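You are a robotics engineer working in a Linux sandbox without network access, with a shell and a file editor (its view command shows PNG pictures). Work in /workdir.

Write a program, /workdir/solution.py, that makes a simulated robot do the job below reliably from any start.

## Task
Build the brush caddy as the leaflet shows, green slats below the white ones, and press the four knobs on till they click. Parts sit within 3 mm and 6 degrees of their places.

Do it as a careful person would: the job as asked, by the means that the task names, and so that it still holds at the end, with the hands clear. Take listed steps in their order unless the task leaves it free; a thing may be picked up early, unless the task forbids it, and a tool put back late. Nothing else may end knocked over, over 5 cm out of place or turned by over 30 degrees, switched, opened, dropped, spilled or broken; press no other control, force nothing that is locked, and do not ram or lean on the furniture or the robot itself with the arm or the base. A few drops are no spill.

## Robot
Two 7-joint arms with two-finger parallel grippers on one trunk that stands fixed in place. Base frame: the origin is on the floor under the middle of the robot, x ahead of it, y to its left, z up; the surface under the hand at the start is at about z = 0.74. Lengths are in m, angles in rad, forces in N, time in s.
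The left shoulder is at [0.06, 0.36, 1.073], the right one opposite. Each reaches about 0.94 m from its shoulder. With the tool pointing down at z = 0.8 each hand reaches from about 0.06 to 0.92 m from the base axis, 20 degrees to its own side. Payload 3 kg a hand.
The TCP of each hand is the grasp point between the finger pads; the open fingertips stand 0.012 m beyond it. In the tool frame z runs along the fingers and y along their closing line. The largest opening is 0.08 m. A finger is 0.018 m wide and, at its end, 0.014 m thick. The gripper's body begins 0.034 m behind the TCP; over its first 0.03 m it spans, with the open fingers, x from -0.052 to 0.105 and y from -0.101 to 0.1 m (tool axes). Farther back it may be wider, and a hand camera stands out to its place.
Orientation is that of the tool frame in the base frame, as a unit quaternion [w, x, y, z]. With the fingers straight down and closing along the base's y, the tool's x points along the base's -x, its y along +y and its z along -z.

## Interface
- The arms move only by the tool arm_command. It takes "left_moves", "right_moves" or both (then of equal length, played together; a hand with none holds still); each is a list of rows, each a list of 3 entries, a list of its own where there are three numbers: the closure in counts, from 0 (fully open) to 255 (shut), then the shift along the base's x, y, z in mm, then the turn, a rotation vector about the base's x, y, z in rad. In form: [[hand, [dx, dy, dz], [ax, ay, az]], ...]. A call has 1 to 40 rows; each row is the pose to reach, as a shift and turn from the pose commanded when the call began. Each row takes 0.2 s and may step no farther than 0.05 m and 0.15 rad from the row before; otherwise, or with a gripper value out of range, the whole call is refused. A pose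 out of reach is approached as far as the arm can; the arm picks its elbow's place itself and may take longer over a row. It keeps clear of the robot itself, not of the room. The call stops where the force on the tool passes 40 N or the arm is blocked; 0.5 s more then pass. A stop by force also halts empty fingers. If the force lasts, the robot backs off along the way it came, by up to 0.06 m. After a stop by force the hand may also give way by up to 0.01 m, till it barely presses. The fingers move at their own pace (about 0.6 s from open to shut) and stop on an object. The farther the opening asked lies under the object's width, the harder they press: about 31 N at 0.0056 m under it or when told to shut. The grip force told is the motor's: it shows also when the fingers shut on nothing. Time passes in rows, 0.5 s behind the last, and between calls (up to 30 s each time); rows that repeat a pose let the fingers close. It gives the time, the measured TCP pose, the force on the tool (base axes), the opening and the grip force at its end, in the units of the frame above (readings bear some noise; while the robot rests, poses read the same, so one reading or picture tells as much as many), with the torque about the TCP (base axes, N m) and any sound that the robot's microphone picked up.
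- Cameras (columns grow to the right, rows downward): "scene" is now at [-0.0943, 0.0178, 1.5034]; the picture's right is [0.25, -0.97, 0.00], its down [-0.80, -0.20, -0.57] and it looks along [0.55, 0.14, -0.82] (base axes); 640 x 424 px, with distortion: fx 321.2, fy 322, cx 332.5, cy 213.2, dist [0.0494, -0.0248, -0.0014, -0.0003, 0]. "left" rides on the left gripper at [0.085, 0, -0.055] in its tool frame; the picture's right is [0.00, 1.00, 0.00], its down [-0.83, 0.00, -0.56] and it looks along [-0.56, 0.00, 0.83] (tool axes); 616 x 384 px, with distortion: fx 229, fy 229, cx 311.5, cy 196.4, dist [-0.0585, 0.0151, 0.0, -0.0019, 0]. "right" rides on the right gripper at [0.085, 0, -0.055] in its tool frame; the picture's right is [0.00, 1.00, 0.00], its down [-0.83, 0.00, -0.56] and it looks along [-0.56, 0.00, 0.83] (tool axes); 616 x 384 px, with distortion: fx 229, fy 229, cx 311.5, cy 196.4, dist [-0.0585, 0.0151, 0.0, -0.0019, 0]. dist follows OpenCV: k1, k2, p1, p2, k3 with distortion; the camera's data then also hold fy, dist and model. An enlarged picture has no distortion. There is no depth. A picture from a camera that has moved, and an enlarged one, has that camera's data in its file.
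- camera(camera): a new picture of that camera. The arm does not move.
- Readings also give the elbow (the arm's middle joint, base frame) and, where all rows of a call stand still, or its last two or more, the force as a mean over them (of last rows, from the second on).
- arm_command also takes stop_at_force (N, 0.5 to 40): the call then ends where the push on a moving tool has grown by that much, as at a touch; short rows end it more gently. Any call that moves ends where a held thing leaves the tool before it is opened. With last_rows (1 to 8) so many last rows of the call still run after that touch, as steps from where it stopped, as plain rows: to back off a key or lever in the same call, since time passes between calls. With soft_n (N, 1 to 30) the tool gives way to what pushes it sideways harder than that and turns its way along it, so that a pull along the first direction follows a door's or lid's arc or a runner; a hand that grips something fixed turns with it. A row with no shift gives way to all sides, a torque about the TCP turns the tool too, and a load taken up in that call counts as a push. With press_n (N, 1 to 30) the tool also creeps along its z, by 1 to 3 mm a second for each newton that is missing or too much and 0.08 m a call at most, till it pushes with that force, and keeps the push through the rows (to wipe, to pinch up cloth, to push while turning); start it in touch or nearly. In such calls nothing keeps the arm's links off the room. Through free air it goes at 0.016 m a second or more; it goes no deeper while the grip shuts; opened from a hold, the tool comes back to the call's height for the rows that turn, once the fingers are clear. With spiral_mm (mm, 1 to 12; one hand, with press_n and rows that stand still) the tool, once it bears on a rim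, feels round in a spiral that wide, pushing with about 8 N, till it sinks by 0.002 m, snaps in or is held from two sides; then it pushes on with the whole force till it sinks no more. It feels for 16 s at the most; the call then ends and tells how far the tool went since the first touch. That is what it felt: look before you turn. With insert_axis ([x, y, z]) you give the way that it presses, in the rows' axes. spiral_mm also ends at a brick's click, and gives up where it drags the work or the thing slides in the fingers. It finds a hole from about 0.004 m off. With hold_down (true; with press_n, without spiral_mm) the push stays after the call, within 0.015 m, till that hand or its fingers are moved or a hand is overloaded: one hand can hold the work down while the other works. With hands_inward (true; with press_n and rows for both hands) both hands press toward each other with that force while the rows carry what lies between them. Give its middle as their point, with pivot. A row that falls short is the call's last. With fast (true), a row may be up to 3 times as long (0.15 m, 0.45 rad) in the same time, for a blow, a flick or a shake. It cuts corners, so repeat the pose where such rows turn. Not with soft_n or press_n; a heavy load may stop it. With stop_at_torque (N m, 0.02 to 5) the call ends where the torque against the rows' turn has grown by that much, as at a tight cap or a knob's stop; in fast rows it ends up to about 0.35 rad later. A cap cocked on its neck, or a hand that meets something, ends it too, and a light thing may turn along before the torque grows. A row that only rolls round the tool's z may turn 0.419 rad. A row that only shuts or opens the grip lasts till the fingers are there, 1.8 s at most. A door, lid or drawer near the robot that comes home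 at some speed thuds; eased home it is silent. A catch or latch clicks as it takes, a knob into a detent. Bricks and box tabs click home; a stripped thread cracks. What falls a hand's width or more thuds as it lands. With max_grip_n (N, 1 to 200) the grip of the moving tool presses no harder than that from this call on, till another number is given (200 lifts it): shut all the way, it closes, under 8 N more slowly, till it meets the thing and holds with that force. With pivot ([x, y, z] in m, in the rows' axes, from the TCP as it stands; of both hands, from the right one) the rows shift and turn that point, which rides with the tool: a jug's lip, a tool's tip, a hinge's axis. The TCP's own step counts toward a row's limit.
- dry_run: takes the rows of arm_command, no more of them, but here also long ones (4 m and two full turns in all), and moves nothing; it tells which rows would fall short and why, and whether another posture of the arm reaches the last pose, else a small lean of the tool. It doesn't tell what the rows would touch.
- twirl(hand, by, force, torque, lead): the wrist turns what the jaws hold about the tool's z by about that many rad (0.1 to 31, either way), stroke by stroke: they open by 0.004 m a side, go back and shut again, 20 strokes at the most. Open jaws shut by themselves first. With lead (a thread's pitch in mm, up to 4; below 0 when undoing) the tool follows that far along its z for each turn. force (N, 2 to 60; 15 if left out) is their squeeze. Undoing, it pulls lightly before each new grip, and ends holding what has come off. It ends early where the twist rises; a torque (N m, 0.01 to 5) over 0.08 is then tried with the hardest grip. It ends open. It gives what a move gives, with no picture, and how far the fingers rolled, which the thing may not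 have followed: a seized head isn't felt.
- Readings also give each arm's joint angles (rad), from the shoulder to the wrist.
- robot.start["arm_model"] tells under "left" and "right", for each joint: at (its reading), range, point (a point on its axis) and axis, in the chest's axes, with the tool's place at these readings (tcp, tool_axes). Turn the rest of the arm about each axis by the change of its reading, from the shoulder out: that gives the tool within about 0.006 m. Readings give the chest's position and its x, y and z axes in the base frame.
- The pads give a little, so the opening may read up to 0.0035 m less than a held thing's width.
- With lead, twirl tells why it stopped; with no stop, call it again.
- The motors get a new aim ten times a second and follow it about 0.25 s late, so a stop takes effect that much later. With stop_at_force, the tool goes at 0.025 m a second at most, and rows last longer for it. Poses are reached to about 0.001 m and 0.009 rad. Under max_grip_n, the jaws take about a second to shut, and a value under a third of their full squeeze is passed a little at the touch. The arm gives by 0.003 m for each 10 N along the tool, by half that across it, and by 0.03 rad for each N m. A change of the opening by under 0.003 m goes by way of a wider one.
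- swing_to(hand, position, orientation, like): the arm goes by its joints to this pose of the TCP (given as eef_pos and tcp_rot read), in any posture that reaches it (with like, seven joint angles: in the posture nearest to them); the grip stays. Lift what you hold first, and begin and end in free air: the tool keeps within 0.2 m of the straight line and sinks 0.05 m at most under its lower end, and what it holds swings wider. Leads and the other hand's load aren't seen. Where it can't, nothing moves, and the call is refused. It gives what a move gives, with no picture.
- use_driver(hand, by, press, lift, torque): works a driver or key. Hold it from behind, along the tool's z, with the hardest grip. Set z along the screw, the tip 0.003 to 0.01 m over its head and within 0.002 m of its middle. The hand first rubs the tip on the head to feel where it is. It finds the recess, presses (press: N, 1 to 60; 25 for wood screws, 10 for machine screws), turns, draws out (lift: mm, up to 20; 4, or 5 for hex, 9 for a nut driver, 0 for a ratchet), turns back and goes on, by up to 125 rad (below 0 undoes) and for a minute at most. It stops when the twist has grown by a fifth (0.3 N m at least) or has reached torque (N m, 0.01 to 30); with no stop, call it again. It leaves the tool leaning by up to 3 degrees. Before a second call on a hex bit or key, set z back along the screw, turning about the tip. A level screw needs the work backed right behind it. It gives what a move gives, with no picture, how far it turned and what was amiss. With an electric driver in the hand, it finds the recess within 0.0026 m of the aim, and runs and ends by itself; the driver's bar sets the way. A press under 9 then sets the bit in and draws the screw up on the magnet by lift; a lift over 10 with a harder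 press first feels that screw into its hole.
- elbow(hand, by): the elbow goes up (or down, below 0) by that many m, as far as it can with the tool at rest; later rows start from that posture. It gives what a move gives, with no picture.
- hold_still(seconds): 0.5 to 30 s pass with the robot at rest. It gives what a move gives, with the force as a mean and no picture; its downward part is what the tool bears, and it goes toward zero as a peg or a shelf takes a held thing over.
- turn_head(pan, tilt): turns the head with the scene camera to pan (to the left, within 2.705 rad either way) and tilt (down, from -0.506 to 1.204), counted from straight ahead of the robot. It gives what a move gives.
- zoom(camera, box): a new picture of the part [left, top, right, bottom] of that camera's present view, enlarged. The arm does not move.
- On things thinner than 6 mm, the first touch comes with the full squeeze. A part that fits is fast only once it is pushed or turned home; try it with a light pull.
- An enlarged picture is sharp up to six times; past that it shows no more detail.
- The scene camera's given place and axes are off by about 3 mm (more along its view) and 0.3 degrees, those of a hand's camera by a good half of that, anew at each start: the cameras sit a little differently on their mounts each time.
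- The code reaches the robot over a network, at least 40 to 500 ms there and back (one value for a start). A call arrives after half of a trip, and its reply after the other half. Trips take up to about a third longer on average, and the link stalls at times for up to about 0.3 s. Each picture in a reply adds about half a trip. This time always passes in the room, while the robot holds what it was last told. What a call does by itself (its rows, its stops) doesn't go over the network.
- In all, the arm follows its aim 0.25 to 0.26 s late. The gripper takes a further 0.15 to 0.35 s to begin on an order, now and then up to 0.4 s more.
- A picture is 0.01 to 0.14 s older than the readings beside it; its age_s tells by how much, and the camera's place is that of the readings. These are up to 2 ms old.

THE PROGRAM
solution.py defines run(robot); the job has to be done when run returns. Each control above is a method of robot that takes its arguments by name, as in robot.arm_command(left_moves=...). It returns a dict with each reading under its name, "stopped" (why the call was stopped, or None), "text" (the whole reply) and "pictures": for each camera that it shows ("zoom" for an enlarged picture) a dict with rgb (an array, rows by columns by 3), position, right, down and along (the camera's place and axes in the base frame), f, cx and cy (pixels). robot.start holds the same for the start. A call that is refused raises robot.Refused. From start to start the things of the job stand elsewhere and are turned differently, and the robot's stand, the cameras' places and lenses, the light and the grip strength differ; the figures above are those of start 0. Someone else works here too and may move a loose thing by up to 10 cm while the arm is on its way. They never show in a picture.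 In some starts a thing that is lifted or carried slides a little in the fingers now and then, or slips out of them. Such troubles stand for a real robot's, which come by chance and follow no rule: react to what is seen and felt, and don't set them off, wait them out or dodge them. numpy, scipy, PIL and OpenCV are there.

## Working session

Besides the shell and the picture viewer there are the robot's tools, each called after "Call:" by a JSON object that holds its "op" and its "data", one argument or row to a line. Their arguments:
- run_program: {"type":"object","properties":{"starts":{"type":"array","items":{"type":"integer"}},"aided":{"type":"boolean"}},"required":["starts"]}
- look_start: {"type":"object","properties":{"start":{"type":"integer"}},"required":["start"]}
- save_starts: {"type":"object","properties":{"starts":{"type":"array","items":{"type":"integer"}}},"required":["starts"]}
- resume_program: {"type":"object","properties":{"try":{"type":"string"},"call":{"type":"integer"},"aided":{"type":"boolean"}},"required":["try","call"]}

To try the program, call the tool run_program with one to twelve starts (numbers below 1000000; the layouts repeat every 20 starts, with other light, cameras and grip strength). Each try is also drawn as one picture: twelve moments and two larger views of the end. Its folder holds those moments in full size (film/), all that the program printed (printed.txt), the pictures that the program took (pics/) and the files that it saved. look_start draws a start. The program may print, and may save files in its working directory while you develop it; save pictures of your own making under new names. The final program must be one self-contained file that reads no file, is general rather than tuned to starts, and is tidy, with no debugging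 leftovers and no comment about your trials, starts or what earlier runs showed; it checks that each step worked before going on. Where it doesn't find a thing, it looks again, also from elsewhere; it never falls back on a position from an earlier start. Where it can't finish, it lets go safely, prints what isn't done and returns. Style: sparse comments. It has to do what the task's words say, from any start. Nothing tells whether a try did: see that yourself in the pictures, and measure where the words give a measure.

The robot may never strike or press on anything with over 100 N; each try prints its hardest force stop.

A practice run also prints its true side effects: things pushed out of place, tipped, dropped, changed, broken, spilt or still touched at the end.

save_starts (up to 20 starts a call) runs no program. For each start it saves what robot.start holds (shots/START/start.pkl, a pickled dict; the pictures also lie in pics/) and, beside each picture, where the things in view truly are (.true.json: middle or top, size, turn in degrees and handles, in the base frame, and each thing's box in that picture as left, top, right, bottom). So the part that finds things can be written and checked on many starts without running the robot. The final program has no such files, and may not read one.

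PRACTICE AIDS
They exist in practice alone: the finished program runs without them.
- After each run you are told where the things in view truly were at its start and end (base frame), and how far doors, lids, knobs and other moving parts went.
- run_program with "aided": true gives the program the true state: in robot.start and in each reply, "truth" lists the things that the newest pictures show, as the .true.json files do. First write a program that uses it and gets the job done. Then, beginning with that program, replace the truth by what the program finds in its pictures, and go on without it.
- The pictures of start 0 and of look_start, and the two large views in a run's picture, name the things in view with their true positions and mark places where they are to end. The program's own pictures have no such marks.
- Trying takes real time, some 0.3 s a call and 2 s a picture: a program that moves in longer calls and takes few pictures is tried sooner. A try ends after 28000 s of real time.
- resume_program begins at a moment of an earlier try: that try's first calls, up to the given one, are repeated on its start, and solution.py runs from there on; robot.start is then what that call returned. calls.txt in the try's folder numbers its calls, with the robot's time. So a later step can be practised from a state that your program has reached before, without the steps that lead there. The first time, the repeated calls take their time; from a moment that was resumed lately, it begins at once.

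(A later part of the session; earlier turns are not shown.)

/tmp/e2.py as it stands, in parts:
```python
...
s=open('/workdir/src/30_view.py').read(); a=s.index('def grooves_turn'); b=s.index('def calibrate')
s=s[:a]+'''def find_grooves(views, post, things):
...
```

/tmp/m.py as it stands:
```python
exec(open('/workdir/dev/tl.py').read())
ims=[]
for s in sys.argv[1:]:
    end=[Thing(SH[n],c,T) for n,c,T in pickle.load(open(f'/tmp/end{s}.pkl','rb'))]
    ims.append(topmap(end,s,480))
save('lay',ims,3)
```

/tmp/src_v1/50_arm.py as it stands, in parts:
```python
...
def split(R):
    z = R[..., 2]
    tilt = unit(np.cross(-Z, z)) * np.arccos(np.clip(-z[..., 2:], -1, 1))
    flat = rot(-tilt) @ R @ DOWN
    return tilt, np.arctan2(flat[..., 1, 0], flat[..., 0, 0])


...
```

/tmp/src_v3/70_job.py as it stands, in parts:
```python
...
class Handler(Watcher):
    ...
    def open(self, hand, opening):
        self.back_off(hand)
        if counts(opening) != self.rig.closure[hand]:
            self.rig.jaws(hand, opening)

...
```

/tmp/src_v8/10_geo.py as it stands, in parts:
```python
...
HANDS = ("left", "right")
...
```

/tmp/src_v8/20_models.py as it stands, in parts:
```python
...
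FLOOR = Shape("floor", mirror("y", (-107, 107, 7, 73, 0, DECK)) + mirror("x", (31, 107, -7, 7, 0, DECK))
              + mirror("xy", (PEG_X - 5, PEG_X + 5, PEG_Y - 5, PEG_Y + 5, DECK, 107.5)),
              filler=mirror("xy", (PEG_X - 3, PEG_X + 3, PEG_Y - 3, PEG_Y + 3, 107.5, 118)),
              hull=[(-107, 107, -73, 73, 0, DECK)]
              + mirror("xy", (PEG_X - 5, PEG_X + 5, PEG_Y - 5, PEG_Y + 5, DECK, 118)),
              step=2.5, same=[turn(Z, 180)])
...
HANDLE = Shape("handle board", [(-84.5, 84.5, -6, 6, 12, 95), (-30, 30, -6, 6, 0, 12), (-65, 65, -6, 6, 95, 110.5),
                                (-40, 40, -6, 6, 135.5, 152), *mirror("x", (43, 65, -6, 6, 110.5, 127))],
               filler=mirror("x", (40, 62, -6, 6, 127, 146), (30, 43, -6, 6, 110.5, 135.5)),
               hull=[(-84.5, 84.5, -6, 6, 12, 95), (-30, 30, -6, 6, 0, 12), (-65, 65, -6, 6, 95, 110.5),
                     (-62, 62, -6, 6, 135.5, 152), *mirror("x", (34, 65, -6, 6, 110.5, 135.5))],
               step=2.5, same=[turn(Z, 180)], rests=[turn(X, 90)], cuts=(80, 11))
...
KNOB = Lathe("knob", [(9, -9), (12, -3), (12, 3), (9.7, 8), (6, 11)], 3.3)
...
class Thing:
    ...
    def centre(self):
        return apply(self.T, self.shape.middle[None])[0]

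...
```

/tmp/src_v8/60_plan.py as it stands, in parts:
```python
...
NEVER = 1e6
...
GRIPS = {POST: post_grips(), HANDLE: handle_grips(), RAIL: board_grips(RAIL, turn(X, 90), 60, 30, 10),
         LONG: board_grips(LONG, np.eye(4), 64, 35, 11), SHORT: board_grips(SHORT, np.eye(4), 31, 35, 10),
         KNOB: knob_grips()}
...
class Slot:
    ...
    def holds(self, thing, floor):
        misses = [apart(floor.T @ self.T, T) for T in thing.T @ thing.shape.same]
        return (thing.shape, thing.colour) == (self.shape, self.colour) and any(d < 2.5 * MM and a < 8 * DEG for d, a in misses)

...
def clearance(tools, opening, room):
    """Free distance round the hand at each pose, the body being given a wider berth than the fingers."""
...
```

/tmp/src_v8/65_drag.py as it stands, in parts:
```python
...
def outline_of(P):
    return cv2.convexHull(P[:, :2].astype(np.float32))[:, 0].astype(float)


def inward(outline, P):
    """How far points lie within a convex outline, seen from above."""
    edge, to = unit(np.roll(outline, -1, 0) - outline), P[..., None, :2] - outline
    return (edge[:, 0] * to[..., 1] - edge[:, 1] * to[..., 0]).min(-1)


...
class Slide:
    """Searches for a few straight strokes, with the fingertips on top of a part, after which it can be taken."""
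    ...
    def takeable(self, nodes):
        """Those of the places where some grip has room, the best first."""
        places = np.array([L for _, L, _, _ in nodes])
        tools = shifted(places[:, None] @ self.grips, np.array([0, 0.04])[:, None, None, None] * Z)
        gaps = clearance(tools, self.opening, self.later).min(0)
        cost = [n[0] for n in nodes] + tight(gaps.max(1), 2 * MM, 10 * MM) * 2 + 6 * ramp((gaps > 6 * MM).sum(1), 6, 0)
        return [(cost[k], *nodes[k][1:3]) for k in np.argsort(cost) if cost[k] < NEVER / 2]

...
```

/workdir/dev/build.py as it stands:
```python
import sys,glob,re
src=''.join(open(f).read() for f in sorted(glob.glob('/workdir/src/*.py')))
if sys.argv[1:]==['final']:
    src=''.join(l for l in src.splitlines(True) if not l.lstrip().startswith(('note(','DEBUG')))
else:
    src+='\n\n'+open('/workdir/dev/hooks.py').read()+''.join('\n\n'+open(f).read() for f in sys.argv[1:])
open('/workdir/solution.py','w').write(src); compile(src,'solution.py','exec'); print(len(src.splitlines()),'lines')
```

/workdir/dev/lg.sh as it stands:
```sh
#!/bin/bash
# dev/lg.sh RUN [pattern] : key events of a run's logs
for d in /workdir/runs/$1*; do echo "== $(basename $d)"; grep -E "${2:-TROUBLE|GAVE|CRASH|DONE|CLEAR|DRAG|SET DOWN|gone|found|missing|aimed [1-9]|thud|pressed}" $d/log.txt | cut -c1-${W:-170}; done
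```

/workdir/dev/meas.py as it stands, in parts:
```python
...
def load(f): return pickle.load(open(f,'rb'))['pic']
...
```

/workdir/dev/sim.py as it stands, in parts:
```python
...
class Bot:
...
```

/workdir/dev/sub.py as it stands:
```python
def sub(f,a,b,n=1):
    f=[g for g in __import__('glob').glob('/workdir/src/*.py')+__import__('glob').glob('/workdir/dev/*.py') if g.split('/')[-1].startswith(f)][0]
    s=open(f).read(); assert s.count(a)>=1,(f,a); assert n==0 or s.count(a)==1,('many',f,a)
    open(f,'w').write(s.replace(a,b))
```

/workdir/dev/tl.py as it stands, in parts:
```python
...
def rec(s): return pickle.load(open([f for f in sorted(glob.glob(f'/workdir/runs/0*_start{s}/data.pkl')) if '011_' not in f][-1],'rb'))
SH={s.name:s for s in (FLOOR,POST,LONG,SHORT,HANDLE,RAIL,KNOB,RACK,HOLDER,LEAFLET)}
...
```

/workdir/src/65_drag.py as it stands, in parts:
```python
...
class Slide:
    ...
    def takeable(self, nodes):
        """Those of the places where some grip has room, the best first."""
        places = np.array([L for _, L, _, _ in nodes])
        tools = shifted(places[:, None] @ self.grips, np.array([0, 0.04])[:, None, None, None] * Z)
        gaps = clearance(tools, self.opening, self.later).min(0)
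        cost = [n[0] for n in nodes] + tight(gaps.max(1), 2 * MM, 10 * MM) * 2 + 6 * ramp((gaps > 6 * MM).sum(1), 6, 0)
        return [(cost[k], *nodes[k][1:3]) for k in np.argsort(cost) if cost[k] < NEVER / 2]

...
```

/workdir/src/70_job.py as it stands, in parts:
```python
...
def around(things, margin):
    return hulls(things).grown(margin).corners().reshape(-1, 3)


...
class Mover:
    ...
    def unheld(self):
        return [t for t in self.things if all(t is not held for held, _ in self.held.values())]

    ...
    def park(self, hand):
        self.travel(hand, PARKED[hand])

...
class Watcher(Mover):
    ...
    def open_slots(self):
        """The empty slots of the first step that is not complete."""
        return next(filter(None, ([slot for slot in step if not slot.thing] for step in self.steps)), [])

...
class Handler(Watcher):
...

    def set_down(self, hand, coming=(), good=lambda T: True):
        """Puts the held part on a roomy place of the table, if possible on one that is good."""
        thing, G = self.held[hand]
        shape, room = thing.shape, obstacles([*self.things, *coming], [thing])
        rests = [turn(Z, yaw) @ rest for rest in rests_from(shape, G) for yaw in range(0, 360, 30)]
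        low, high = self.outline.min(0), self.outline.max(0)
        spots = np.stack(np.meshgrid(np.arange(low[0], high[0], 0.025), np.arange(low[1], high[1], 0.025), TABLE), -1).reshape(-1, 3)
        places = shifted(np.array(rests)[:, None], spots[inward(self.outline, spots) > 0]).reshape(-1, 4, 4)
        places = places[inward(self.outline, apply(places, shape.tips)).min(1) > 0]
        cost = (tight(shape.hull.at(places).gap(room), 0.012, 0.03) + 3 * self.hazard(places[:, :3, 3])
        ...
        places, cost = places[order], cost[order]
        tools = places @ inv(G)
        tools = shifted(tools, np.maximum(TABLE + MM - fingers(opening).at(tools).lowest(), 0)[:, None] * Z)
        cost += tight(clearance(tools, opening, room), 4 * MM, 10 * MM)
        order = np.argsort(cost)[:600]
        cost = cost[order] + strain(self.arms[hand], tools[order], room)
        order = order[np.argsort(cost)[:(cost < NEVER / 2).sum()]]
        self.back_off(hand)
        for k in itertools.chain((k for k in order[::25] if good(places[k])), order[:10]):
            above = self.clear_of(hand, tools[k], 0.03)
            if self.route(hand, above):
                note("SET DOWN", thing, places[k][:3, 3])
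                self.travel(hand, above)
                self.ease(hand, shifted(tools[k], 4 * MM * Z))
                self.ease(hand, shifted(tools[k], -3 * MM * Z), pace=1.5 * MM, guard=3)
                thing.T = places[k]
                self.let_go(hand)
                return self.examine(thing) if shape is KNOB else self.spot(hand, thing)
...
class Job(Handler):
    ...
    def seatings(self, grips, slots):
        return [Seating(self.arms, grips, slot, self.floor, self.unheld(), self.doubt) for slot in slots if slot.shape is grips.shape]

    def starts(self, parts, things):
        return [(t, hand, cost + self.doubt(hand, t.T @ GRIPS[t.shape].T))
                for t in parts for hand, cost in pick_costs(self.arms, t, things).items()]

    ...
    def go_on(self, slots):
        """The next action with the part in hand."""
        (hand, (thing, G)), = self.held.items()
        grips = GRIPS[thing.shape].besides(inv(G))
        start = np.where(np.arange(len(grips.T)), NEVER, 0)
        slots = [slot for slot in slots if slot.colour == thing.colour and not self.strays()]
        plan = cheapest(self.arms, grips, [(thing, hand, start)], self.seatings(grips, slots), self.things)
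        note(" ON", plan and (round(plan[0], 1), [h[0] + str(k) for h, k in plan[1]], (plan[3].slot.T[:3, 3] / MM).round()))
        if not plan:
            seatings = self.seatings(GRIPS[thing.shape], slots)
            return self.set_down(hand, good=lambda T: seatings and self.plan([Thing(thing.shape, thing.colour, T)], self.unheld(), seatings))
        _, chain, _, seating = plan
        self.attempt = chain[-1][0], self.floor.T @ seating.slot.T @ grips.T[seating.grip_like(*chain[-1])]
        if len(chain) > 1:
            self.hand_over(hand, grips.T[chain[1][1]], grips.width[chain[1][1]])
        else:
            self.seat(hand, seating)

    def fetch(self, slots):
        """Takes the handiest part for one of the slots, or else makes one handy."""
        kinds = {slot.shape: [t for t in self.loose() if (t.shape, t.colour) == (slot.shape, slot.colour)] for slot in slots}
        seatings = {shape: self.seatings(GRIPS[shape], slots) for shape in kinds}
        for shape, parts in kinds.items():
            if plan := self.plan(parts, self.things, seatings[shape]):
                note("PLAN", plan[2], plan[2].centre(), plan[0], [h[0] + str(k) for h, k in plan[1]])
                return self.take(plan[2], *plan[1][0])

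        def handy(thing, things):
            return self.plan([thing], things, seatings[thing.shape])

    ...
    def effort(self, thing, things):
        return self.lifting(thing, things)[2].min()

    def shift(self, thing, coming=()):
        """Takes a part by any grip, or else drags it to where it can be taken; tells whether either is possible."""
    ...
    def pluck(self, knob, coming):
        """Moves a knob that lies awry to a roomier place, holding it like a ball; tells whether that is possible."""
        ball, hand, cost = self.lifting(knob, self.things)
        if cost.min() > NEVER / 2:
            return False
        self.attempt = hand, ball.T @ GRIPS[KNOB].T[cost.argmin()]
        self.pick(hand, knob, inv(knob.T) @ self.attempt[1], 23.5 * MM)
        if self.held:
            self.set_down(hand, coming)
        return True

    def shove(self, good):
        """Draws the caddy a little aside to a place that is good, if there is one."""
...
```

```bash
cd /workdir; export OMP_NUM_THREADS=1; grep -E 'INJECT|found|PLAN|ON|DRAG|SHIFT|SET DOWN|TROUBLE|SHOVE|CRAMP' /tmp/sim2012.txt | cut -c1-150 | tail -83 | head -12; cat > /tmp/t.py <<'EOF'
import sys
exec(open('/workdir/dev/sim.py').read().split("if __name__")[0])
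S=52; t0=time.time(); BOT=Bot(rec(S)['start']); job=Job(BOT); BOT.arms=job.arms
job.things=[Thing(SH[n],c,T) for n,c,T in pickle.load(open('/tmp/end2012.pkl','rb'))]
job.floor=next(t for t in job.things if t.shape is FLOOR)
k=[t for t in job.things if t.shape is KNOB and t.T[2,3]<0.8][0]; print(k.T[:3])
slots=[s for s in job.steps[-1] if not any(s.holds(t,job.floor) for t in job.things)]
se=job.seatings(GRIPS[KNOB],slots)[0]; g=GRIPS[KNOB]; print(job.floor.T@se.slot.T[:,3])
for h in HANDS: print(h,'ends',np.minimum(se.ends[h][:g.kinds],99).round(1))
for _,h,c in job.starts([k],job.things): print(h,'start',np.minimum(c.reshape(-1,g.kinds).min(0),99).round(1))
for (T,w,c) in g.ways: print((T[:3,2]).round(2),end='')
EOF
python3 /tmp/t.py
```

```text
 1430.1  ON (np.float64(1.2), ['r0'], array([ 92.,  58., 118.]))
 1452.1 PLAN knob [ 0.58 -0.33  0.75] 10.92 ['r7']
 1467.9  ON (np.float64(1.0), ['r0'], array([ 92., -58., 118.]))
 1492.9 CRAMPED 2.46
 1492.9 SHIFT knob [ 0.75 -0.29  0.75] 5.81
 1513.5  ON None
 1513.5 SET DOWN knob [ 0.71 -0.29  0.75]
 1544.6 CRAMPED 2.46
 1544.6 SHIFT knob [ 0.71 -0.29  0.75] 6.21
 1559.0  ON None
 1559.0 SET DOWN knob [ 0.71 -0.29  0.75]
 1589.7 CRAMPED 2.46
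[[ 0.    0.5   0.87  0.71]
 [-0.    0.87 -0.5  -0.29]
 [-1.    0.    0.    0.75]]
[0.49 0.19 0.86 1.  ]
left ends [ 4.7  3.2  2.5  2.5  2.5  3.2  4.7  5.7  6.6  7.8  5.7  6.6  7.8 99.  99.  99.  99.  99.  99.  99.  99.  99.  99.  99.  99.  99.  99.  99.  99. ]
right ends [ 6.8  4.1  2.9  2.8  2.9  3.7  6.8  7.8 99.  99.   7.8  7.5 10.7 99.  99.  99.  99.  99.  99.  99.  99.  99.  99.  99.  99.  99.  99.  99.  99. ]
left start [99. 99. 99. 99. 99. 99. 99. 99. 99. 99. 99. 99. 99. 99. 99. 99. 99. 99. 99. 99. 99. 99. 99. 99. 99. 99. 99. 99. 99.]
right start [99.  99.  99.  99.  99.  99.  99.  99.  99.  99.  99.  99.  99.  99.   5.8  6.9 99.  99.  99.  99.  99.  99.   5.8  6.9 99.  99.  99.  99.  99. ]
[ 0.67  0.   -0.74][ 0.47  0.   -0.88][ 0.24  0.   -0.97][ 0.  0. -1.][-0.24  0.   -0.97][-0.47  0.   -0.88][-0.67  0.   -0.74][ 0.67  0.   -0.74][ 0.75  0.   -0.66][ 0.83  0.   -0.56][-0.67  0.   -0.74][-0.75  0.   -0.66][-0.83  0.   -0.56][ 0.93  0.   -0.37][ 0.99  0.   -0.12][0.99 0.   0.14][0.92 0.   0.39][0.79 0.   0.62][0.6 0.  0.8][0.37 0.   0.93][0.12 0.   0.99][-0.93  0.   -0.37][-0.99  0.   -0.12][-0.99  0.    0.14][-0.92  0.    0.39][-0.79  0.    0.62][-0.6  0.   0.8][-0.37  0.    0.93][-0.12  0.    0.99]
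```

```bash
cd /workdir; export OMP_NUM_THREADS=1; cat > /tmp/p.py <<'EOF'
exec(open('/workdir/dev/sub.py').read())
sub('70','''    def set_down(self, hand, coming=(), good=lambda T: True):
        """Puts the held part on a roomy place of the table, if possible on one that is good."""''','''    def set_down(self, hand, coming=(), onward=lambda T: 0):
        """Puts the held part on a roomy place of the table; onward tells what it costs to go on from there."""''')
sub('70','''        for k in itertools.chain((k for k in order[::25] if good(places[k])), order[:10]):
''','''        for k in [*sorted(order[::25], key=lambda k: onward(places[k]))[:4], *order[:10]]:
''')
sub('70','''        if not plan:
            seatings = self.seatings(GRIPS[thing.shape], slots)
            return self.set_down(hand, good=lambda T: seatings and self.plan([Thing(thing.shape, thing.colour, T)], self.unheld(), seatings))
''','''        if not plan:
            return self.put_aside(hand, self.seatings(GRIPS[thing.shape], slots))
''')
sub('70','''    def fetch(self, slots):''','''    def put_aside(self, hand, seatings):
        """Sets the part down where it is handiest for a new grip."""
        thing = self.held[hand][0]

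        def onward(T):
            plan = seatings and self.plan([Thing(thing.shape, thing.colour, T)], self.unheld(), seatings)
            return plan[0] // 2 if plan else NEVER

        self.set_down(hand, onward=onward)

    def fetch(self, slots):''')
EOF
python3 /tmp/p.py; (python3 dev/sim2.py 2012 $(seq 2001 2 2059) | grep -v Taking > /tmp/a.txt &  python3 dev/sim2.py $(seq 2002 2 2010) $(seq 2014 2 2060) | grep -v Taking > /tmp/b.txt; wait) > /dev/null 2>&1 & sleep 200; grep -E 'INJECT|found|PLAN|ON|DRAG|SHIFT|SET DOWN|TROUBLE|SHOVE|CRAMP' /tmp/sim2012.txt | cut -c1-150 | tail -9
```

```text
 1430.1  ON (np.float64(1.2), ['r0'], array([ 92.,  58., 118.]))
 1452.1 PLAN knob [ 0.58 -0.33  0.75] 10.92 ['r7']
 1467.9  ON (np.float64(1.0), ['r0'], array([ 92., -58., 118.]))
 1492.9 CRAMPED 2.46
 1492.9 SHIFT knob [ 0.75 -0.29  0.75] 5.81
 1513.5  ON None
 1513.5 SET DOWN knob [ 0.68 -0.31  0.75]
 1544.1 PLAN knob [ 0.68 -0.31  0.75] 13.05 ['r7']
 1560.3  ON (np.float64(3.1), ['r0'], array([-92., -58., 118.]))
```

```bash
cd /workdir; export OMP_NUM_THREADS=1; cat > dev/x_handle.py <<'EOF'
_steps = leaflet_steps
def leaflet_steps(): return [_steps()[3]]
def clear_ground(self):
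    self.shift(next(t for t in self.things if t.shape is HANDLE))
    for hand in list(self.held):
        self.set_down(hand)
        self.park(hand)
    return True
Job.clear_ground = clear_ground
EOF
python3 dev/build.py dev/x_handle.py
```

```text
2513 lines
```

Call:
{"op": "run_program", "data": {
  "starts": [140,141]
}}

```text
start 140: the program ran to its end; ended at 196 s after 100 calls; force stops 0; side effects: none; picture: runs/029_start140/film.png
truly, at the start (base frame, m): caddy floor middle [0.423, 0.174, 0.799], turned -4.0 degrees; grooved post middle [0.416, -0.24, 0.782], turned 97.0 degrees; grooved post middle [0.564, -0.238, 0.782], turned 140.0 degrees; grooved post middle [0.452, -0.151, 0.782], turned 143.0 degrees; grooved post middle [0.365, -0.172, 0.782], turned 149.0 degrees; long slat middle [0.371, 0.542, 0.746], turned -4.0 degrees; long slat middle [0.623, 0.36, 0.746], turned -101.0 degrees; long slat middle [0.479, 0.45, 0.765], turned -90.0 degrees; long slat middle [0.457, 0.325, 0.746], turned 5.0 degrees; short slat middle [0.335, 0.026, 0.765], turned -111.0 degrees; short slat middle [0.599, 0.192, 0.746], turned 123.0 degrees; short slat middle [0.596, -0.108, 0.746], turned -57.0 degrees; short slat middle [0.278, -0.281, 0.746], turned -41.0 degrees; handle board middle [0.546, 0.463, 0.821], turned -92.0 degrees; top rail middle [0.277, 0.378, 0.746], turned 170.0 degrees; top rail middle [0.26, 0.143, 0.746], turned -3.0 degrees
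truly, at the end (base frame, m): caddy floor middle [0.423, 0.174, 0.799], turned -4.0 degrees; grooved post middle [0.416, -0.24, 0.782], turned 97.0 degrees; grooved post middle [0.564, -0.238, 0.782], turned 140.0 degrees; grooved post middle [0.452, -0.151, 0.782], turned 143.0 degrees; grooved post middle [0.365, -0.172, 0.782], turned 149.0 degrees; long slat middle [0.371, 0.542, 0.746], turned -4.0 degrees; long slat middle [0.623, 0.36, 0.746], turned -101.0 degrees; long slat middle [0.479, 0.45, 0.765], turned -90.0 degrees; long slat middle [0.457, 0.325, 0.746], turned 5.0 degrees; short slat middle [0.335, 0.026, 0.765], turned -111.0 degrees; short slat middle [0.599, 0.192, 0.746], turned 123.0 degrees; short slat middle [0.596, -0.108, 0.746], turned -57.0 degrees; short slat middle [0.278, -0.281, 0.746], turned -41.0 degrees; handle board middle [0.423, 0.174, 0.818], turned 176.0 degrees; top rail middle [0.277, 0.378, 0.746], turned 170.0 degrees; top rail middle [0.26, 0.143, 0.746], turned -3.0 degrees

start 141: the program ran to its end; ended at 208 s after 104 calls; force stops 0; side effects: none; picture: runs/029_start141/film.png
truly, at the start (base frame, m): caddy floor middle [0.625, 0.076, 0.799], turned -88.0 degrees; grooved post middle [0.741, -0.036, 0.782], turned -144.0 degrees; grooved post middle [0.405, -0.376, 0.782], turned 61.0 degrees; grooved post middle [0.786, 0.06, 0.782], turned -138.0 degrees; grooved post middle [0.445, -0.231, 0.782], turned 168.0 degrees; long slat middle [0.491, 0.3, 0.765], turned -90.0 degrees; long slat middle [0.583, 0.3, 0.765], turned -90.0 degrees; long slat middle [0.796, 0.293, 0.746], turned -101.0 degrees; long slat middle [0.418, 0.309, 0.746], turned -125.0 degrees; short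 slat middle [0.626, -0.321, 0.746], turned -85.0 degrees; short slat middle [0.746, -0.192, 0.746], turned -161.0 degrees; short slat middle [0.417, -0.119, 0.746], turned -166.0 degrees; short slat middle [0.507, -0.239, 0.761], turned 91.0 degrees; handle board middle [0.7, 0.32, 0.821], turned -87.0 degrees; top rail middle [0.397, 0.129, 0.746], turned -1.0 degrees; top rail middle [0.443, -0.021, 0.746], turned 128.0 degrees
truly, at the end (base frame, m): caddy floor middle [0.625, 0.076, 0.799], turned -88.0 degrees; grooved post middle [0.741, -0.036, 0.782], turned -144.0 degrees; grooved post middle [0.405, -0.376, 0.782], turned 61.0 degrees; grooved post middle [0.786, 0.06, 0.782], turned -138.0 degrees; grooved post middle [0.445, -0.231, 0.782], turned 168.0 degrees; long slat middle [0.491, 0.3, 0.765], turned -90.0 degrees; long slat middle [0.583, 0.3, 0.765], turned -90.0 degrees; long slat middle [0.796, 0.293, 0.746], turned -101.0 degrees; long slat middle [0.418, 0.309, 0.746], turned -125.0 degrees; short slat middle [0.626, -0.321, 0.746], turned -85.0 degrees; short slat middle [0.746, -0.192, 0.746], turned -161.0 degrees; short slat middle [0.417, -0.119, 0.746], turned -166.0 degrees; short slat middle [0.507, -0.239, 0.761], turned 91.0 degrees; handle board middle [0.625, 0.076, 0.818], turned 92.0 degrees; top rail middle [0.397, 0.129, 0.746], turned -1.0 degrees; top rail middle [0.443, -0.021, 0.746], turned 128.0 degrees
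```

```bash
cd /workdir; W=150 dev/lg.sh 029 'TROUBLE|GAVE|CRASH|DONE|SHIFT|SET DOWN|spot|PLAN'; grep -c thud runs/029*/replies.txt; cat /tmp/a.txt /tmp/b.txt
```

```text
== 029_start140
  101.3 c52 p16 SHIFT handle board [0.55 0.46 0.82] 0.00
  107.7 c56 p17   spot handle board 0.81 0.98 d[-1.   1.1  0. ] r[-0.   0.  -0.1]
  113.2 c59 p18   spot handle board 0.67 0.97 d[-0.4  0.2  0. ] r[-0.  0. -0.]
  116.9 c61 p18 SET DOWN handle board [0.72 0.44 0.74]
  131.9 c69 p19   spot handle board 0.79 0.98 d[-0.5 -1.5  0. ] r[-0.  -0.  -0.4]
  135.5 c70 p19 PLAN handle board [0.72 0.44 0.82] 0.14 ['l12']
  140.8 c74 p20   spot handle board 0.83 0.98 d[-0.5  0.   0. ] r[-0.  0. -0.]
  146.4 c77 p21   spot handle board 0.78 0.98 d[0.4 0.3 0. ] r[-0.  0.  0.]
  189.1 c98 p26 DONE
== 029_start141
  102.5 c52 p16 SHIFT handle board [0.7  0.32 0.82] 0.00
  112.5 c56 p17   spot handle board 0.70 0.98 d[-0.1 -0.2  0. ] r[-0.  -0.   0.2]
  118.5 c59 p18   spot handle board 0.71 0.97 d[-0.5  0.1  0. ] r[-0.  -0.  -0.1]
  122.1 c61 p18 SET DOWN handle board [0.83 0.21 0.74]
  136.9 c69 p19   spot handle board 0.70 0.92 d[-3.5  0.9  0. ] r[-0. -0. -0.]
  143.8 c71 p19 PLAN handle board [0.83 0.2  0.82] 0.00 ['l12']
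  150.6 c76 p20   spot handle board 0.66 0.98 d[-1.  -0.1  0. ] r[-0. -0.  0.]
  156.7 c79 p21   spot handle board 0.85 0.98 d[ 5.1 -0.   0. ] r[-0.   0.  -0.1]
  199.2 c101 p25 DONE
runs/029_start140/replies.txt:0
runs/029_start141/replies.txt:0
```

```bash
cd /workdir; cat src/50_arm.py
```

```text
# ---------------------------------------------------------------- arms

class Trouble(Exception):
    pass


class Refusal(Trouble):
    pass


FAULTS = Trouble, ValueError, LookupError, cv2.error


def skew(v):
    return np.cross(np.eye(3), v)


def yaw_of(R):
    """The tool's turn about the vertical, its lean aside."""
    tilt = unit(np.cross(-Z, R[..., 2])) * np.arccos(np.clip(-R[..., 2:, 2], -1, 1))
    flat = rot(-tilt) @ R @ DOWN
    return np.arctan2(flat[..., 1, 0], flat[..., 0, 0])


class Arm:
    EASY = np.array([0, 0, 0, 2.0, 0, 1.2, 0])
    PULL = np.array([0, 0, 0.5, 0, 0.1, 0, 0])
    SWIVEL = np.array([0, 0, 0, 0, 0, 0, 0.12])  # the wrist's turn that the elbow can make up for
    ALONG = np.array([0.3, 0.65, 1, 1.25, 1.5, 1.75, 1.75, 2, 2, 3])
    ASIDE = np.array([0, 0, 0, 0, 0, -0.06, 0.06, -0.06, 0.06, 0])
    GIRTH = np.array([0.1, 0.1, 0.12, 0.1, 0.1, 0.065, 0.065, 0.07, 0.07, 0.07])

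    def __init__(self, model, chest, axes):
        self.at, self.range = np.array(model["at"]), np.array(model["range"])
        self.points = apply(chest, np.array(model["point"]))
        self.axes = np.array(model["axis"]) @ chest[:3, :3].T
        self.tool = frame(apply(chest, np.array([model["tcp"]]))[0], axes)
        self.pan, self.roll = np.sign(self.axes[0, 2]), np.sign(self.axes[6] @ axes[:, 2])

    def forward(self, q):
        T, points, axes = np.tile(np.eye(4), (len(q), 1, 1)), [], []
        for p, a, angle in zip(self.points, self.axes, (q - self.at).T[..., None, None]):
            points.append(T[:, :3, :3] @ p + T[:, :3, 3])
            axes.append(T[:, :3, :3] @ a)
            K = skew(unit(a))
            R = np.eye(3) + np.sin(angle) * K + (1 - np.cos(angle)) * (K @ K)
            T = T @ frame(p - R @ p, R)
        return T @ self.tool, np.stack(points, 1), np.stack(axes, 1)

    def limbs(self, q):
        """Middles of balls, GIRTH in radius, that fill the arm from the shoulder to the wrist."""
        tool, points, axes = self.forward(q)
        chain = np.stack([points[:, 1], points[:, 3], points[:, 4], tool[:, :3, 3] - 0.21 * tool[:, :3, 2]], 1)
        return np.maximum(1 - np.abs(self.ALONG[:, None] - np.arange(4)), 0) @ chain + self.ASIDE[:, None] * axes[:, None, 5]

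    def heading(self, T):
        wrist = T[..., :3, 3] - 0.2 * T[..., :3, 2] - self.points[0]
        return np.arctan2(wrist[..., 1], wrist[..., 0])

    def solve(self, T):
        """Joint angles for the poses, and by how much each stays inside the joints' ranges."""
        low, high = self.range.T
        middle = self.range[6].mean()
        q = np.tile(self.EASY, (len(T), 1))
        q[:, 0] = self.pan * self.heading(T)
        q[:, 6] = self.roll * (self.heading(T) - yaw_of(T[:, :3, :3]))
        for _ in range(18):
            tool, points, axes = self.forward(q)
            miss = np.hstack([T[:, :3, 3] - tool[:, :3, 3],
                              0.3 * rotvec(T[:, :3, :3] @ np.swapaxes(tool[:, :3, :3], 1, 2))])
            Jt = np.concatenate([np.cross(axes, tool[:, None, :3, 3] - points), 0.3 * axes], 2)
            J = np.swapaxes(Jt, 1, 2)
            wish = self.PULL * (self.EASY - q)
            step = wish + (Jt @ np.linalg.solve(J @ Jt + 2e-4 * np.eye(6), miss[..., None] - J @ wish[..., None]))[..., 0]
            q += step / np.maximum(np.abs(step).max(1, keepdims=True) / 0.4, 1)
            q[:, :6] = np.clip(q[:, :6], low[:6], high[:6])
        q[:, 6] = (q[:, 6] - middle + np.pi) % (2 * np.pi) + middle - np.pi
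        room = (np.minimum(q - np.maximum(low, [-2, -2, -2, 0.45, -2, 0.15, -9]), high - q) + self.SWIVEL).min(1)
        return q, np.where(np.linalg.norm(miss, axis=1) < 2 * MM, room, -1)


def limb_gap(a, b):
    return (np.linalg.norm(a[:, :, None] - b[:, None], axis=3) - Arm.GIRTH[:, None] - Arm.GIRTH).min((1, 2))


def limb_room(limbs, room):
    """Free distance between the forearm and the table or the boxes."""
    balls = limbs[:, 3:]
    free = np.minimum(room.distance(balls.reshape(-1, 3)).reshape(balls.shape[:2]), balls[..., 2] - TABLE)
    return (free - Arm.GIRTH[3:]).min(1)


def line(A, B, pace, swing=0.03):
    far, angle = apart(A, B)
    n = int(np.ceil(max(far / pace, angle / swing, 1)))
    share = np.arange(1, n + 1)[:, None] / n
    return frame(A[:3, 3] + share * (B - A)[:3, 3], rot(share * rotvec(B[:3, :3] @ A[:3, :3].T)) @ A[:3, :3])


def between(a, b, step):
    return np.linspace(a, b, int(np.abs(b - a).max() / step) + 3)


def counts(opening):
    return int(np.clip(round(255 * (1 - opening / 0.08)), 0, 255))


class Rig:
    """The robot: its readings, plain moves and pictures."""

    def __init__(self, robot):
        self.robot, self.read, self.settled, self.heard = robot, dict(robot.start), True, ""
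        self.closure = {h: counts(self.width(h)) for h in HANDS}
        self.bias = {h: np.eye(4) for h in HANDS}
        self.mounts = {h: np.eye(4) for h in HANDS}
        self.scatter = {h: np.zeros(3) for h in HANDS}
        self.lens = {h: robot.start["pictures"][h] for h in HANDS}
        chest = frame(self.read["chest position"], np.array(self.read["chest axes"]).T)
        self.arms = {h: Arm(self.read["arm_model"][h], chest, self.pose(h)[:3, :3]) for h in HANDS}

    def reading(self, hand):
        w, *v = self.read[f"{hand}_tcp_rot"]
        return frame(self.read[f"{hand}_eef_pos"], Rotation.from_quat([*v, w]).as_matrix())

    def pose(self, hand):
        return self.reading(hand) @ self.bias[hand]

    def posture(self, hand):
        return np.array(self.read[f"{hand}_joint angles"])

    def limbs(self, hand):
        return self.arms[hand].limbs(self.posture(hand)[None])

    def width(self, hand):
        return self.read[f"{hand}_grip_width"]

    def force(self, hand):
        return np.array(self.read[f"{hand}_wrist_force"])

    def call(self, control, **arguments):
        try:
            reply = getattr(self.robot, control)(**arguments)
        except self.robot.Refused as refusal:
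            raise Refusal(str(refusal)) from refusal
        self.read.update(reply)
        self.heard += str(reply.get("heard", ""))
        self.settled = control == "hold_still"
        return reply["stopped"]

    def follow(self, hand, path, **options):
        """Plays a path from where the hand is; tells why that was stopped, if it was."""
        start, stopped = shifted(self.pose(hand), -self.scatter[hand]), None
        for k in range(0, len(path), 40):
            if not stopped:
                some = path[k:k + 40]
                shifts, turns = (some - start)[:, :3, 3] / MM, rotvec(some[:, :3, :3] @ start[:3, :3].T)
                rows = [[self.closure[hand], d.tolist(), a.tolist()] for d, a in zip(shifts, turns)]
                stopped, start = self.call("arm_command", **{f"{hand}_moves": rows}, **options), some[-1]
        miss = (self.pose(hand) - path[-1])[:3, 3]  # half of a slow move's miss is chance and must not be corrected
        self.scatter[hand] = miss / 2 * ("soft_n" in options and not stopped and np.linalg.norm(miss) < 1.5 * MM)
        return stopped

    def swing(self, hand, T, start, end, splits=3):
        """Goes to a pose by the joints' way between two postures; where the arm will not, rows keep the tool on that way."""
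        *v, w = Rotation.from_matrix(T[:3, :3]).as_quat().tolist()
        self.scatter[hand] = np.zeros(3)
        if np.abs(start - self.posture(hand)).max() < 0.25:
            with contextlib.suppress(Refusal):
                return self.call("swing_to", hand=hand, position=T[:3, 3].tolist(), orientation=[w, *v], like=end.tolist())
            note("  REFUSED", hand, T[:3, 3], splits, end)
            if splits and np.abs(end - start).max() > 0.2:
                middle = (start + end) / 2
                return (self.swing(hand, self.arms[hand].forward(middle[None])[0][0], start, middle, splits - 1)
                        or self.swing(hand, T, middle, end, splits - 1))
        path = self.arms[hand].forward(between(start, end, 0.03))[0]
        share = np.linspace(0, 1, len(path))[:, None]
        return self.follow(hand, shifted(path, (self.pose(hand) - path[0])[:3, 3] * (1 - share) + (T - path[-1])[:3, 3] * share))

    def jaws(self, hand, opening):
        self.closure[hand] = counts(opening)
        return self.call("arm_command", **{f"{hand}_moves": [[self.closure[hand], [0, 0, 0], [0, 0, 0]]]})

    def settle(self):
        if not self.settled:
            self.call("hold_still", seconds=0.5)

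    def weigh(self, hand):
        loads = []
        for _ in range(4):
            self.call("hold_still", seconds=0.5)
            loads.append(-self.force(hand)[2])
        note("  weighed", np.array(loads))
        return np.mean(loads)

    def picture(self, hand, points=None):
        """A view from the hand's camera, enlarged round the given points."""
        self.settle()
        lens = self.lens[hand]
        size = np.array(lens["rgb"].shape[1::-1], float)
        low, high = np.zeros(2), size
        if points is not None:
            Q = apply(inv(self.pose(hand) @ CAMERA), points)
            uv = np.clip(lens["f"] * Q[:, :2] / np.maximum(Q[:, 2:], 0.01) + [lens["cx"], lens["cy"]], 0, size)
            half = size / 2 * np.clip(((np.ptp(uv, axis=0) + 16) / size).max(), 0.25, 1)
            middle = np.clip((uv.min(0) + uv.max(0)) / 2, half, size - half)
            low, high = middle - half, middle + half
        shot = self.robot.zoom(camera=hand, box=np.r_[low, high].round().astype(int).tolist())["pictures"]["zoom"]
        other = OTHER[hand]
        view = View(shot, hand, self.mounts, None)
        self.bias[hand] = inv(self.reading(hand)) @ view.told @ inv(CAMERA)
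        view.screen = Boxes.join([Boxes.join([WRIST, fingers(self.width(hand)).grown(1.5 * MM)]).at(self.pose(hand)),
                                  gripper(self.width(other)).at(self.pose(other))])
        return view
```

```bash
while pgrep -f sim2.py >/dev/null; do sleep 10; done; cat /tmp/a.txt /tmp/b.txt | grep -c DONE; cat /tmp/a.txt /tmp/b.txt | grep -v DONE | cut -c1-170
```

```text
Still running in the background as job /tmp/bash_jobs.1000/7605c1b24f85 (pid 4716).
```

```bash
cat /tmp/bash_jobs.1000/7605c1b24f85/stdout
```

```text
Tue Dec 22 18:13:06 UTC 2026
57
2009 GAVE UP there is no way to take a knob t=2020 cpu=163 inject 8 trouble 17 meet 9 drag 8 down 2 shove 0 oor 0
2021 GAVE UP there is no way to take a handle board t=1351 cpu=292 inject 5 trouble 11 meet 7 drag 14 down 0 shove 0 oor 0
2033 GAVE UP the work does not get on t=3122 cpu=114 inject 4 trouble 4 meet 7 drag 1 down 38 shove 0 oor 0
```

```bash
cd /workdir; export OMP_NUM_THREADS=1; G='INJECT|found|PLAN|ON|DRAG|SHIFT|SET DOWN|TROUBLE|SHOVE|CRAMP'; grep -E "$G" /tmp/sim2009.txt | cut -c1-130 | tail -44 | head -24; echo; grep -E "$G" /tmp/sim2021.txt | cut -c1-130 | tail -39 | head -9; echo; grep -E "$G" /tmp/sim2033.txt | cut -c1-130 | grep -B8 -m4 'SET DOWN'; python3 /tmp/m.py 2009 2021 2033
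```

```text
 1430.4 PLAN top rail [0.31 0.01 0.75] 7.79 ['r636']
 1459.3  ON (np.float64(0.5), ['r0'], array([ 92.,   0., 103.]))
 1459.3 INJECT top rail
 1460.3 TROUBLE the top rail slipped out of the right hand 
 1501.0   found top rail [0.28 0.03 0.75] [0. 0. 1.]
 1501.0 PLAN top rail [0.28 0.03 0.75] 8.78 ['r629']
 1517.2  ON (np.float64(0.4), ['r0'], array([ 92.,   0., 103.]))
 1549.4 PLAN knob [ 0.5  -0.37  0.75] 2.78 ['r178']
 1566.6  ON (np.float64(1.2), ['r0'], array([-92., -58., 118.]))
 1587.9 PLAN knob [ 0.59 -0.27  0.75] 2.78 ['r120']
 1603.2  ON (np.float64(1.2), ['r0'], array([ 92.,  58., 118.]))
 1603.2 INJECT knob
 1604.2 TROUBLE the knob slipped out of the right hand 
 1641.9   found knob [ 0.61 -0.3   0.75] [-1.  0.  0.]
 1663.2 PLAN knob [ 0.32 -0.29  0.75] 5.50 ['r208']
 1680.6  ON (np.float64(1.1), ['r0'], array([-92.,  58., 118.]))
 1703.4 CRAMPED 2.34
 1703.4 SHIFT knob [ 0.62 -0.02  0.75] 1000000.00
 1703.4 SHIFT knob [ 0.61 -0.3   0.75] 5.77
 1719.6  ON None
 1719.6 SET DOWN knob [ 0.56 -0.37  0.75]
 1750.1 PLAN knob [ 0.56 -0.37  0.75] 10.92 ['r7']
 1765.0  ON (np.float64(1.0), ['r0'], array([ 92.,  58., 118.]))
 1791.0 CRAMPED 2.34

 1003.6  ON (np.float64(0.6), ['r0'], array([-92.,   0.,  75.]))
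 1029.7 PLAN white short slat [ 0.42 -0.12  0.75] 8.72 ['r464', 'l15']
 1046.2  ON (np.float64(7.9), ['r0', 'l16'], array([92.,  0., 75.]))
 1074.2  ON (np.float64(0.0), ['l0'], array([92.,  0., 75.]))
 1099.5 PLAN handle board [0.7  0.32 0.82] 0.00 ['l12']
 1120.9  ON (np.float64(0.0), ['l0'], array([0., 0., 2.]))
 1120.9 INJECT handle board
 1121.9 TROUBLE the handle board slipped out of the left hand 
 1160.8   found handle board [0.8  0.39 0.75] [0. 1. 0.]

 1253.5  ON (np.float64(2.1), ['r0'], array([ 92.,  58., 118.]))
 1280.4 PLAN knob [0.45 0.03 0.75] 3.53 ['l408']
 1308.5  ON (np.float64(1.3), ['l0'], array([-92.,  58., 118.]))
 1308.5 INJECT knob
 1309.5 TROUBLE the knob slipped out of the left hand 
 1350.7   found knob [0.46 0.02 0.75] [-1.  0.  0.]
 1369.0 CRAMPED 2.59
 1369.0 SHIFT knob [0.46 0.02 0.75] 1000000.00
 1391.3 SET DOWN knob [0.48 0.01 0.75]
 1416.2 CRAMPED 2.59
 1416.2 SHIFT knob [0.48 0.01 0.75] 1000000.00
 1438.5 SET DOWN knob [0.48 0.01 0.75]
 1462.3 CRAMPED 2.59
 1462.3 SHIFT knob [0.48 0.01 0.75] 1000000.00
 1484.6 SET DOWN knob [0.48 0.01 0.75]
 1508.4 CRAMPED 2.59
 1508.4 SHIFT knob [0.48 0.01 0.75] 1000000.00
 1530.7 SET DOWN knob [0.48 0.01 0.75]
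```

View /workdir/pics/lay.png

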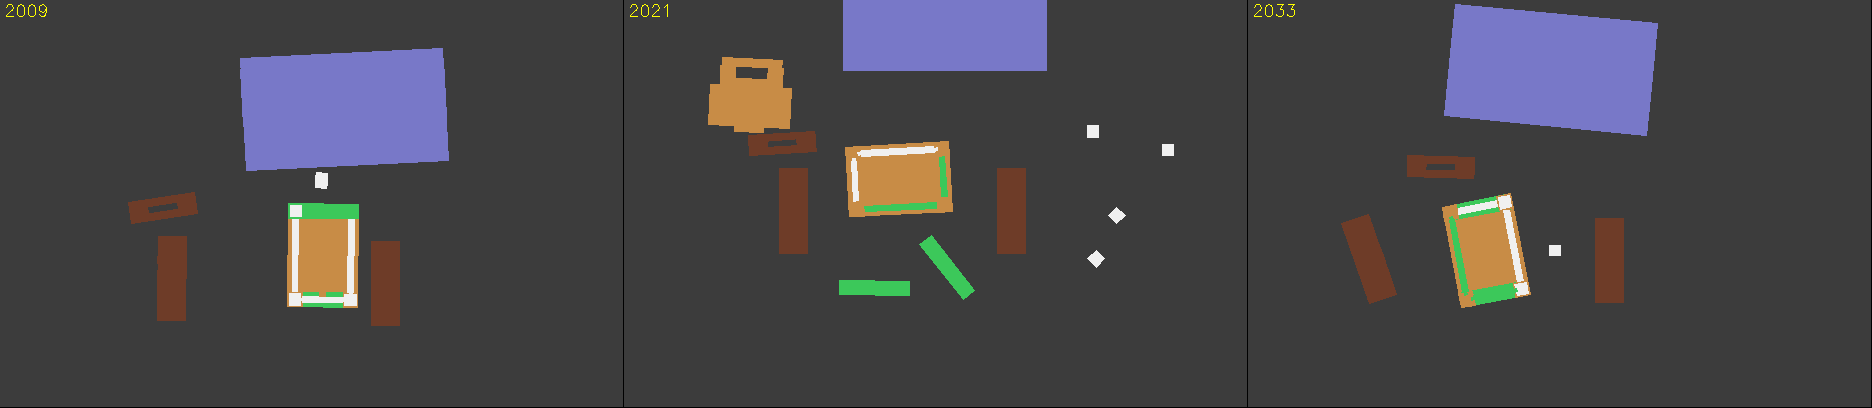

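```bash
cd /workdir; export OMP_NUM_THREADS=1; G='INJECT|found|DRAG|SHIFT|SET DOWN|TROUBLE|SHOVE'; grep -E "$G" /tmp/sim2009.txt | cut -c1-130 | head -16; echo; grep -E "$G" /tmp/sim2021.txt | cut -c1-130 | tail -32 | head -9; cat > /tmp/t.py <<'EOF'
import sys
exec(open('/workdir/dev/sim.py').read().split("if __name__")[0])
S=41; t0=time.time(); BOT=Bot(rec(S)['start']); job=Job(BOT); BOT.arms=job.arms
job.things=[Thing(SH[n],c,T) for n,c,T in pickle.load(open('/tmp/end2021.pkl','rb'))]
job.floor=next(t for t in job.things if t.shape is FLOOR); job.outline=outline_of(around(load(S),0))
k=[t for t in job.things if t.shape is HANDLE][0]; print(k.T[:3],inward(job.outline,k.centre()))
sl=Slide(job.arms,job.doubt,k,job.things,job.outline); print(sl.least,len(sl.grips),sl.handy(sl.start))
n=list(sl.onward(0,sl.start,[])); print(len(n),len(sl.takeable(n)) if n else 0)
for c,L,legs in sl.takeable(n)[:24:3]: print(round(c,1),L[:2,3],job.effort(Thing(HANDLE,'wood',L@sl.final),[t for t in job.things if t is not k]))
EOF
python3 /tmp/t.py
```

```text
   37.1 found 24 1.00
   79.9 SHIFT knob [ 0.61 -0.02  0.75] 1.62
   98.5 SET DOWN knob [0.71 0.23 0.75]
   98.5 INJECT knob
   99.5 TROUBLE the knob slipped out of the left hand 
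  139.4   found knob [ 0.63 -0.02  0.75] [-0.63  0.   -0.78]
  155.7 SHIFT knob [ 0.63 -0.02  0.75] 1000000.00
  159.6 INJECT move post
  159.6 TROUBLE moved 
  196.9   found post [ 0.55 -0.25  0.78] [0. 0. 1.]
  452.4 INJECT green long slat
  453.4 TROUBLE the green long slat slipped out of the left hand 
  491.9   found green long slat [0.28 0.35 0.75] [0. 1. 0.]
  617.2 DRAG green long slat [0.28 0.35 0.75] (np.float64(6.830479574055969), [('left', array([0.3 , 0.35]))])
  731.5 INJECT white long slat
  732.5 TROUBLE the white long slat slipped out of the right hand 

  517.8   found green long slat [0.57 0.36 0.75] [0. 1. 0.]
  667.8 DRAG green long slat [0.57 0.36 0.75] (np.float64(5.246104324924099), [('left', array([0.57, 0.38]))])
  788.7 INJECT white long slat
  789.7 TROUBLE the white long slat slipped out of the left hand 
  827.6   found white long slat [0.41 0.29 0.75] [0. 1. 0.]
 1120.9 INJECT handle board
 1121.9 TROUBLE the handle board slipped out of the left hand 
 1160.8   found handle board [0.8  0.39 0.75] [0. 1. 0.]
 1160.8 DRAG handle board [0.8  0.39 0.75] None
[[ 0.05 -0.    1.    0.73]
 [ 1.    0.   -0.05  0.39]
 [ 0.    1.    0.    0.75]] -0.006806630008007929
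0.0031572825958921685 40 [('left', np.int64(0), np.float64(0.0)), ('left', np.int64(11), np.float64(0.0)), ('left', np.int64(2), np.float64(1.1192448988801265)), ('left', np.int64(12), np.float64(1.119541446174745)), ('left', np.int64(13), np.float64(1.2300128896062805)), ('left', np.int64(1), np.float64(1.230503430729714)), ('left', np.int64(187), np.float64(2.0)), ('left', np.int64(77), np.float64(5.0)), ('left', np.int64(222), np.float64(6.36)), ('left', np.int64(165), np.float64(7.0)), ('left', np.int64(169), np.float64(8.1664)), ('left', np.int64(76), np.float64(9.611705513837943))]
84 81
4.4 [0.81 0.38] 1000000.0
4.6 [0.8  0.38] 1000000.0
4.6 [0.81 0.38] 1000000.0
4.6 [0.8  0.38] 1000000.0
4.8 [0.81 0.37] 1000000.0
5.2 [0.81 0.36] 1000000.0
5.2 [0.81 0.37] 1000000.0
5.2 [0.81 0.37] 1000000.0
```

```bash
cd /workdir; export OMP_NUM_THREADS=1; cat > /tmp/p.py <<'EOF'
exec(open('/workdir/dev/sub.py').read())
sub('70','''            return self.put_aside(hand, self.seatings(GRIPS[thing.shape], slots))
''','''            return self.put_aside(hand)
''')
sub('70','''    def put_aside(self, hand, seatings):
        """Sets the part down where it is handiest for a new grip."""
        thing = self.held[hand][0]

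        def onward(T):
            plan = seatings and self.plan([Thing(thing.shape, thing.colour, T)], self.unheld(), seatings)
            return plan[0] // 2 if plan else NEVER

        self.set_down(hand, onward=onward)
''','''    def put_aside(self, hand, coming=()):
        """Sets the part down where it is handiest for a new grip."""
        thing, things = self.held[hand][0], [*self.unheld(), *coming]
        seatings = self.seatings(GRIPS[thing.shape], [slot for slot in self.open_slots() if slot.colour == thing.colour])

        def onward(T):
            parts = [Thing(thing.shape, thing.colour, T)]
            plan = seatings and self.plan(parts, things, seatings)
            return (plan[0] if plan else NEVER + min(cost.min() for _, _, cost in self.starts(parts, things))) // 3

        self.set_down(hand, coming, onward)
''')
sub('70','''        if self.held:
            self.set_down(hand, coming)
        return True

    def shove''','''        if self.held:
            self.put_aside(hand, coming)
        return True

    def shove''')
sub('65','''        gaps = clearance(tools, self.opening, self.later).min(0)
''','''        stretch = np.min([np.linalg.norm(tools[0, ..., :2, 3] - arm.points[0, :2], axis=-1) for arm in self.arms.values()], 0)
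        gaps = np.where(stretch < 0.76, clearance(tools, self.opening, self.later).min(0), -1)
''')
sub('65','''        """Those of the places where some grip has room, the best first."""''','''        """Those of the places where some grip is in reach and has room, the best first."""''')
EOF
python3 /tmp/p.py; python3 dev/sim2.py 2021 | grep -v Taking & python3 dev/sim2.py 2033 2012 | grep -v Taking; wait;  G='INJECT|found|DRAG|SHIFT|SET DOWN|TROUBLE|SHOVE'; grep -E "$G" /tmp/sim2021.txt | cut -c1-170 | tail -9; grep -E "$G" /tmp/sim2033.txt | cut -c1-170 | tail -5
```

```text
2021 DONE t=1736 cpu=91 inject 7 trouble 7 meet 9 drag 3 down 0 shove 0 oor 0
2033 DONE t=1480 cpu=85 inject 4 trouble 4 meet 7 drag 1 down 1 shove 0 oor 0
2012 DONE t=1589 cpu=88 inject 5 trouble 5 meet 7 drag 2 down 1 shove 0 oor 0
 1121.9 TROUBLE the handle board slipped out of the left hand 
 1160.8   found handle board [0.8  0.39 0.75] [0. 1. 0.]
 1160.8 DRAG handle board [0.8  0.39 0.75] (np.float64(15.426548245743668), [('left', array([0.84, 0.34])), ('left', array([0.84, 0.34]))])
 1457.8 INJECT knob
 1458.8 TROUBLE the knob slipped out of the right hand 
 1500.9   found knob [ 0.69 -0.33  0.75] [-0.  0. -1.]
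 1564.1 INJECT move knob
 1564.1 TROUBLE moved 
 1600.6   found knob [ 0.47 -0.3   0.75] [ 0. -0.  1.]
 1308.5 INJECT knob
 1309.5 TROUBLE the knob slipped out of the left hand 
 1350.7   found knob [0.46 0.02 0.75] [-1.  0.  0.]
 1369.0 SHIFT knob [0.46 0.02 0.75] 1000000.00
 1391.3 SET DOWN knob [ 0.65 -0.06  0.75]
```

```bash
cd /workdir; export OMP_NUM_THREADS=1; cp -r src /tmp/src_v9; ((python3 dev/sim.py $(seq 40 49); python3 dev/sim2.py $(seq 2100 2114)) 2>&1 | grep -v Taking > /tmp/a.txt &  (python3 dev/sim.py $(seq 50 59); python3 dev/sim2.py $(seq 2115 2129)) 2>&1 | grep -v Taking > /tmp/b.txt; wait); cat /tmp/a.txt /tmp/b.txt | grep -c DONE; cat /tmp/a.txt /tmp/b.txt | grep -v DONE | cut -c1-170; grep -hE '^[45][0-9] ' /tmp/a.txt /tmp/b.txt | awk '{print $1,$2,$3,"tr",$14,"meet",$16,"drag",$18,"down",$20}' | tr '\n' ';'; grep -l SHOVE /tmp/sim[45][0-9].txt
```

```text
Still running in the background as job /tmp/bash_jobs.1000/0a1905c95da0 (pid 5690).
```

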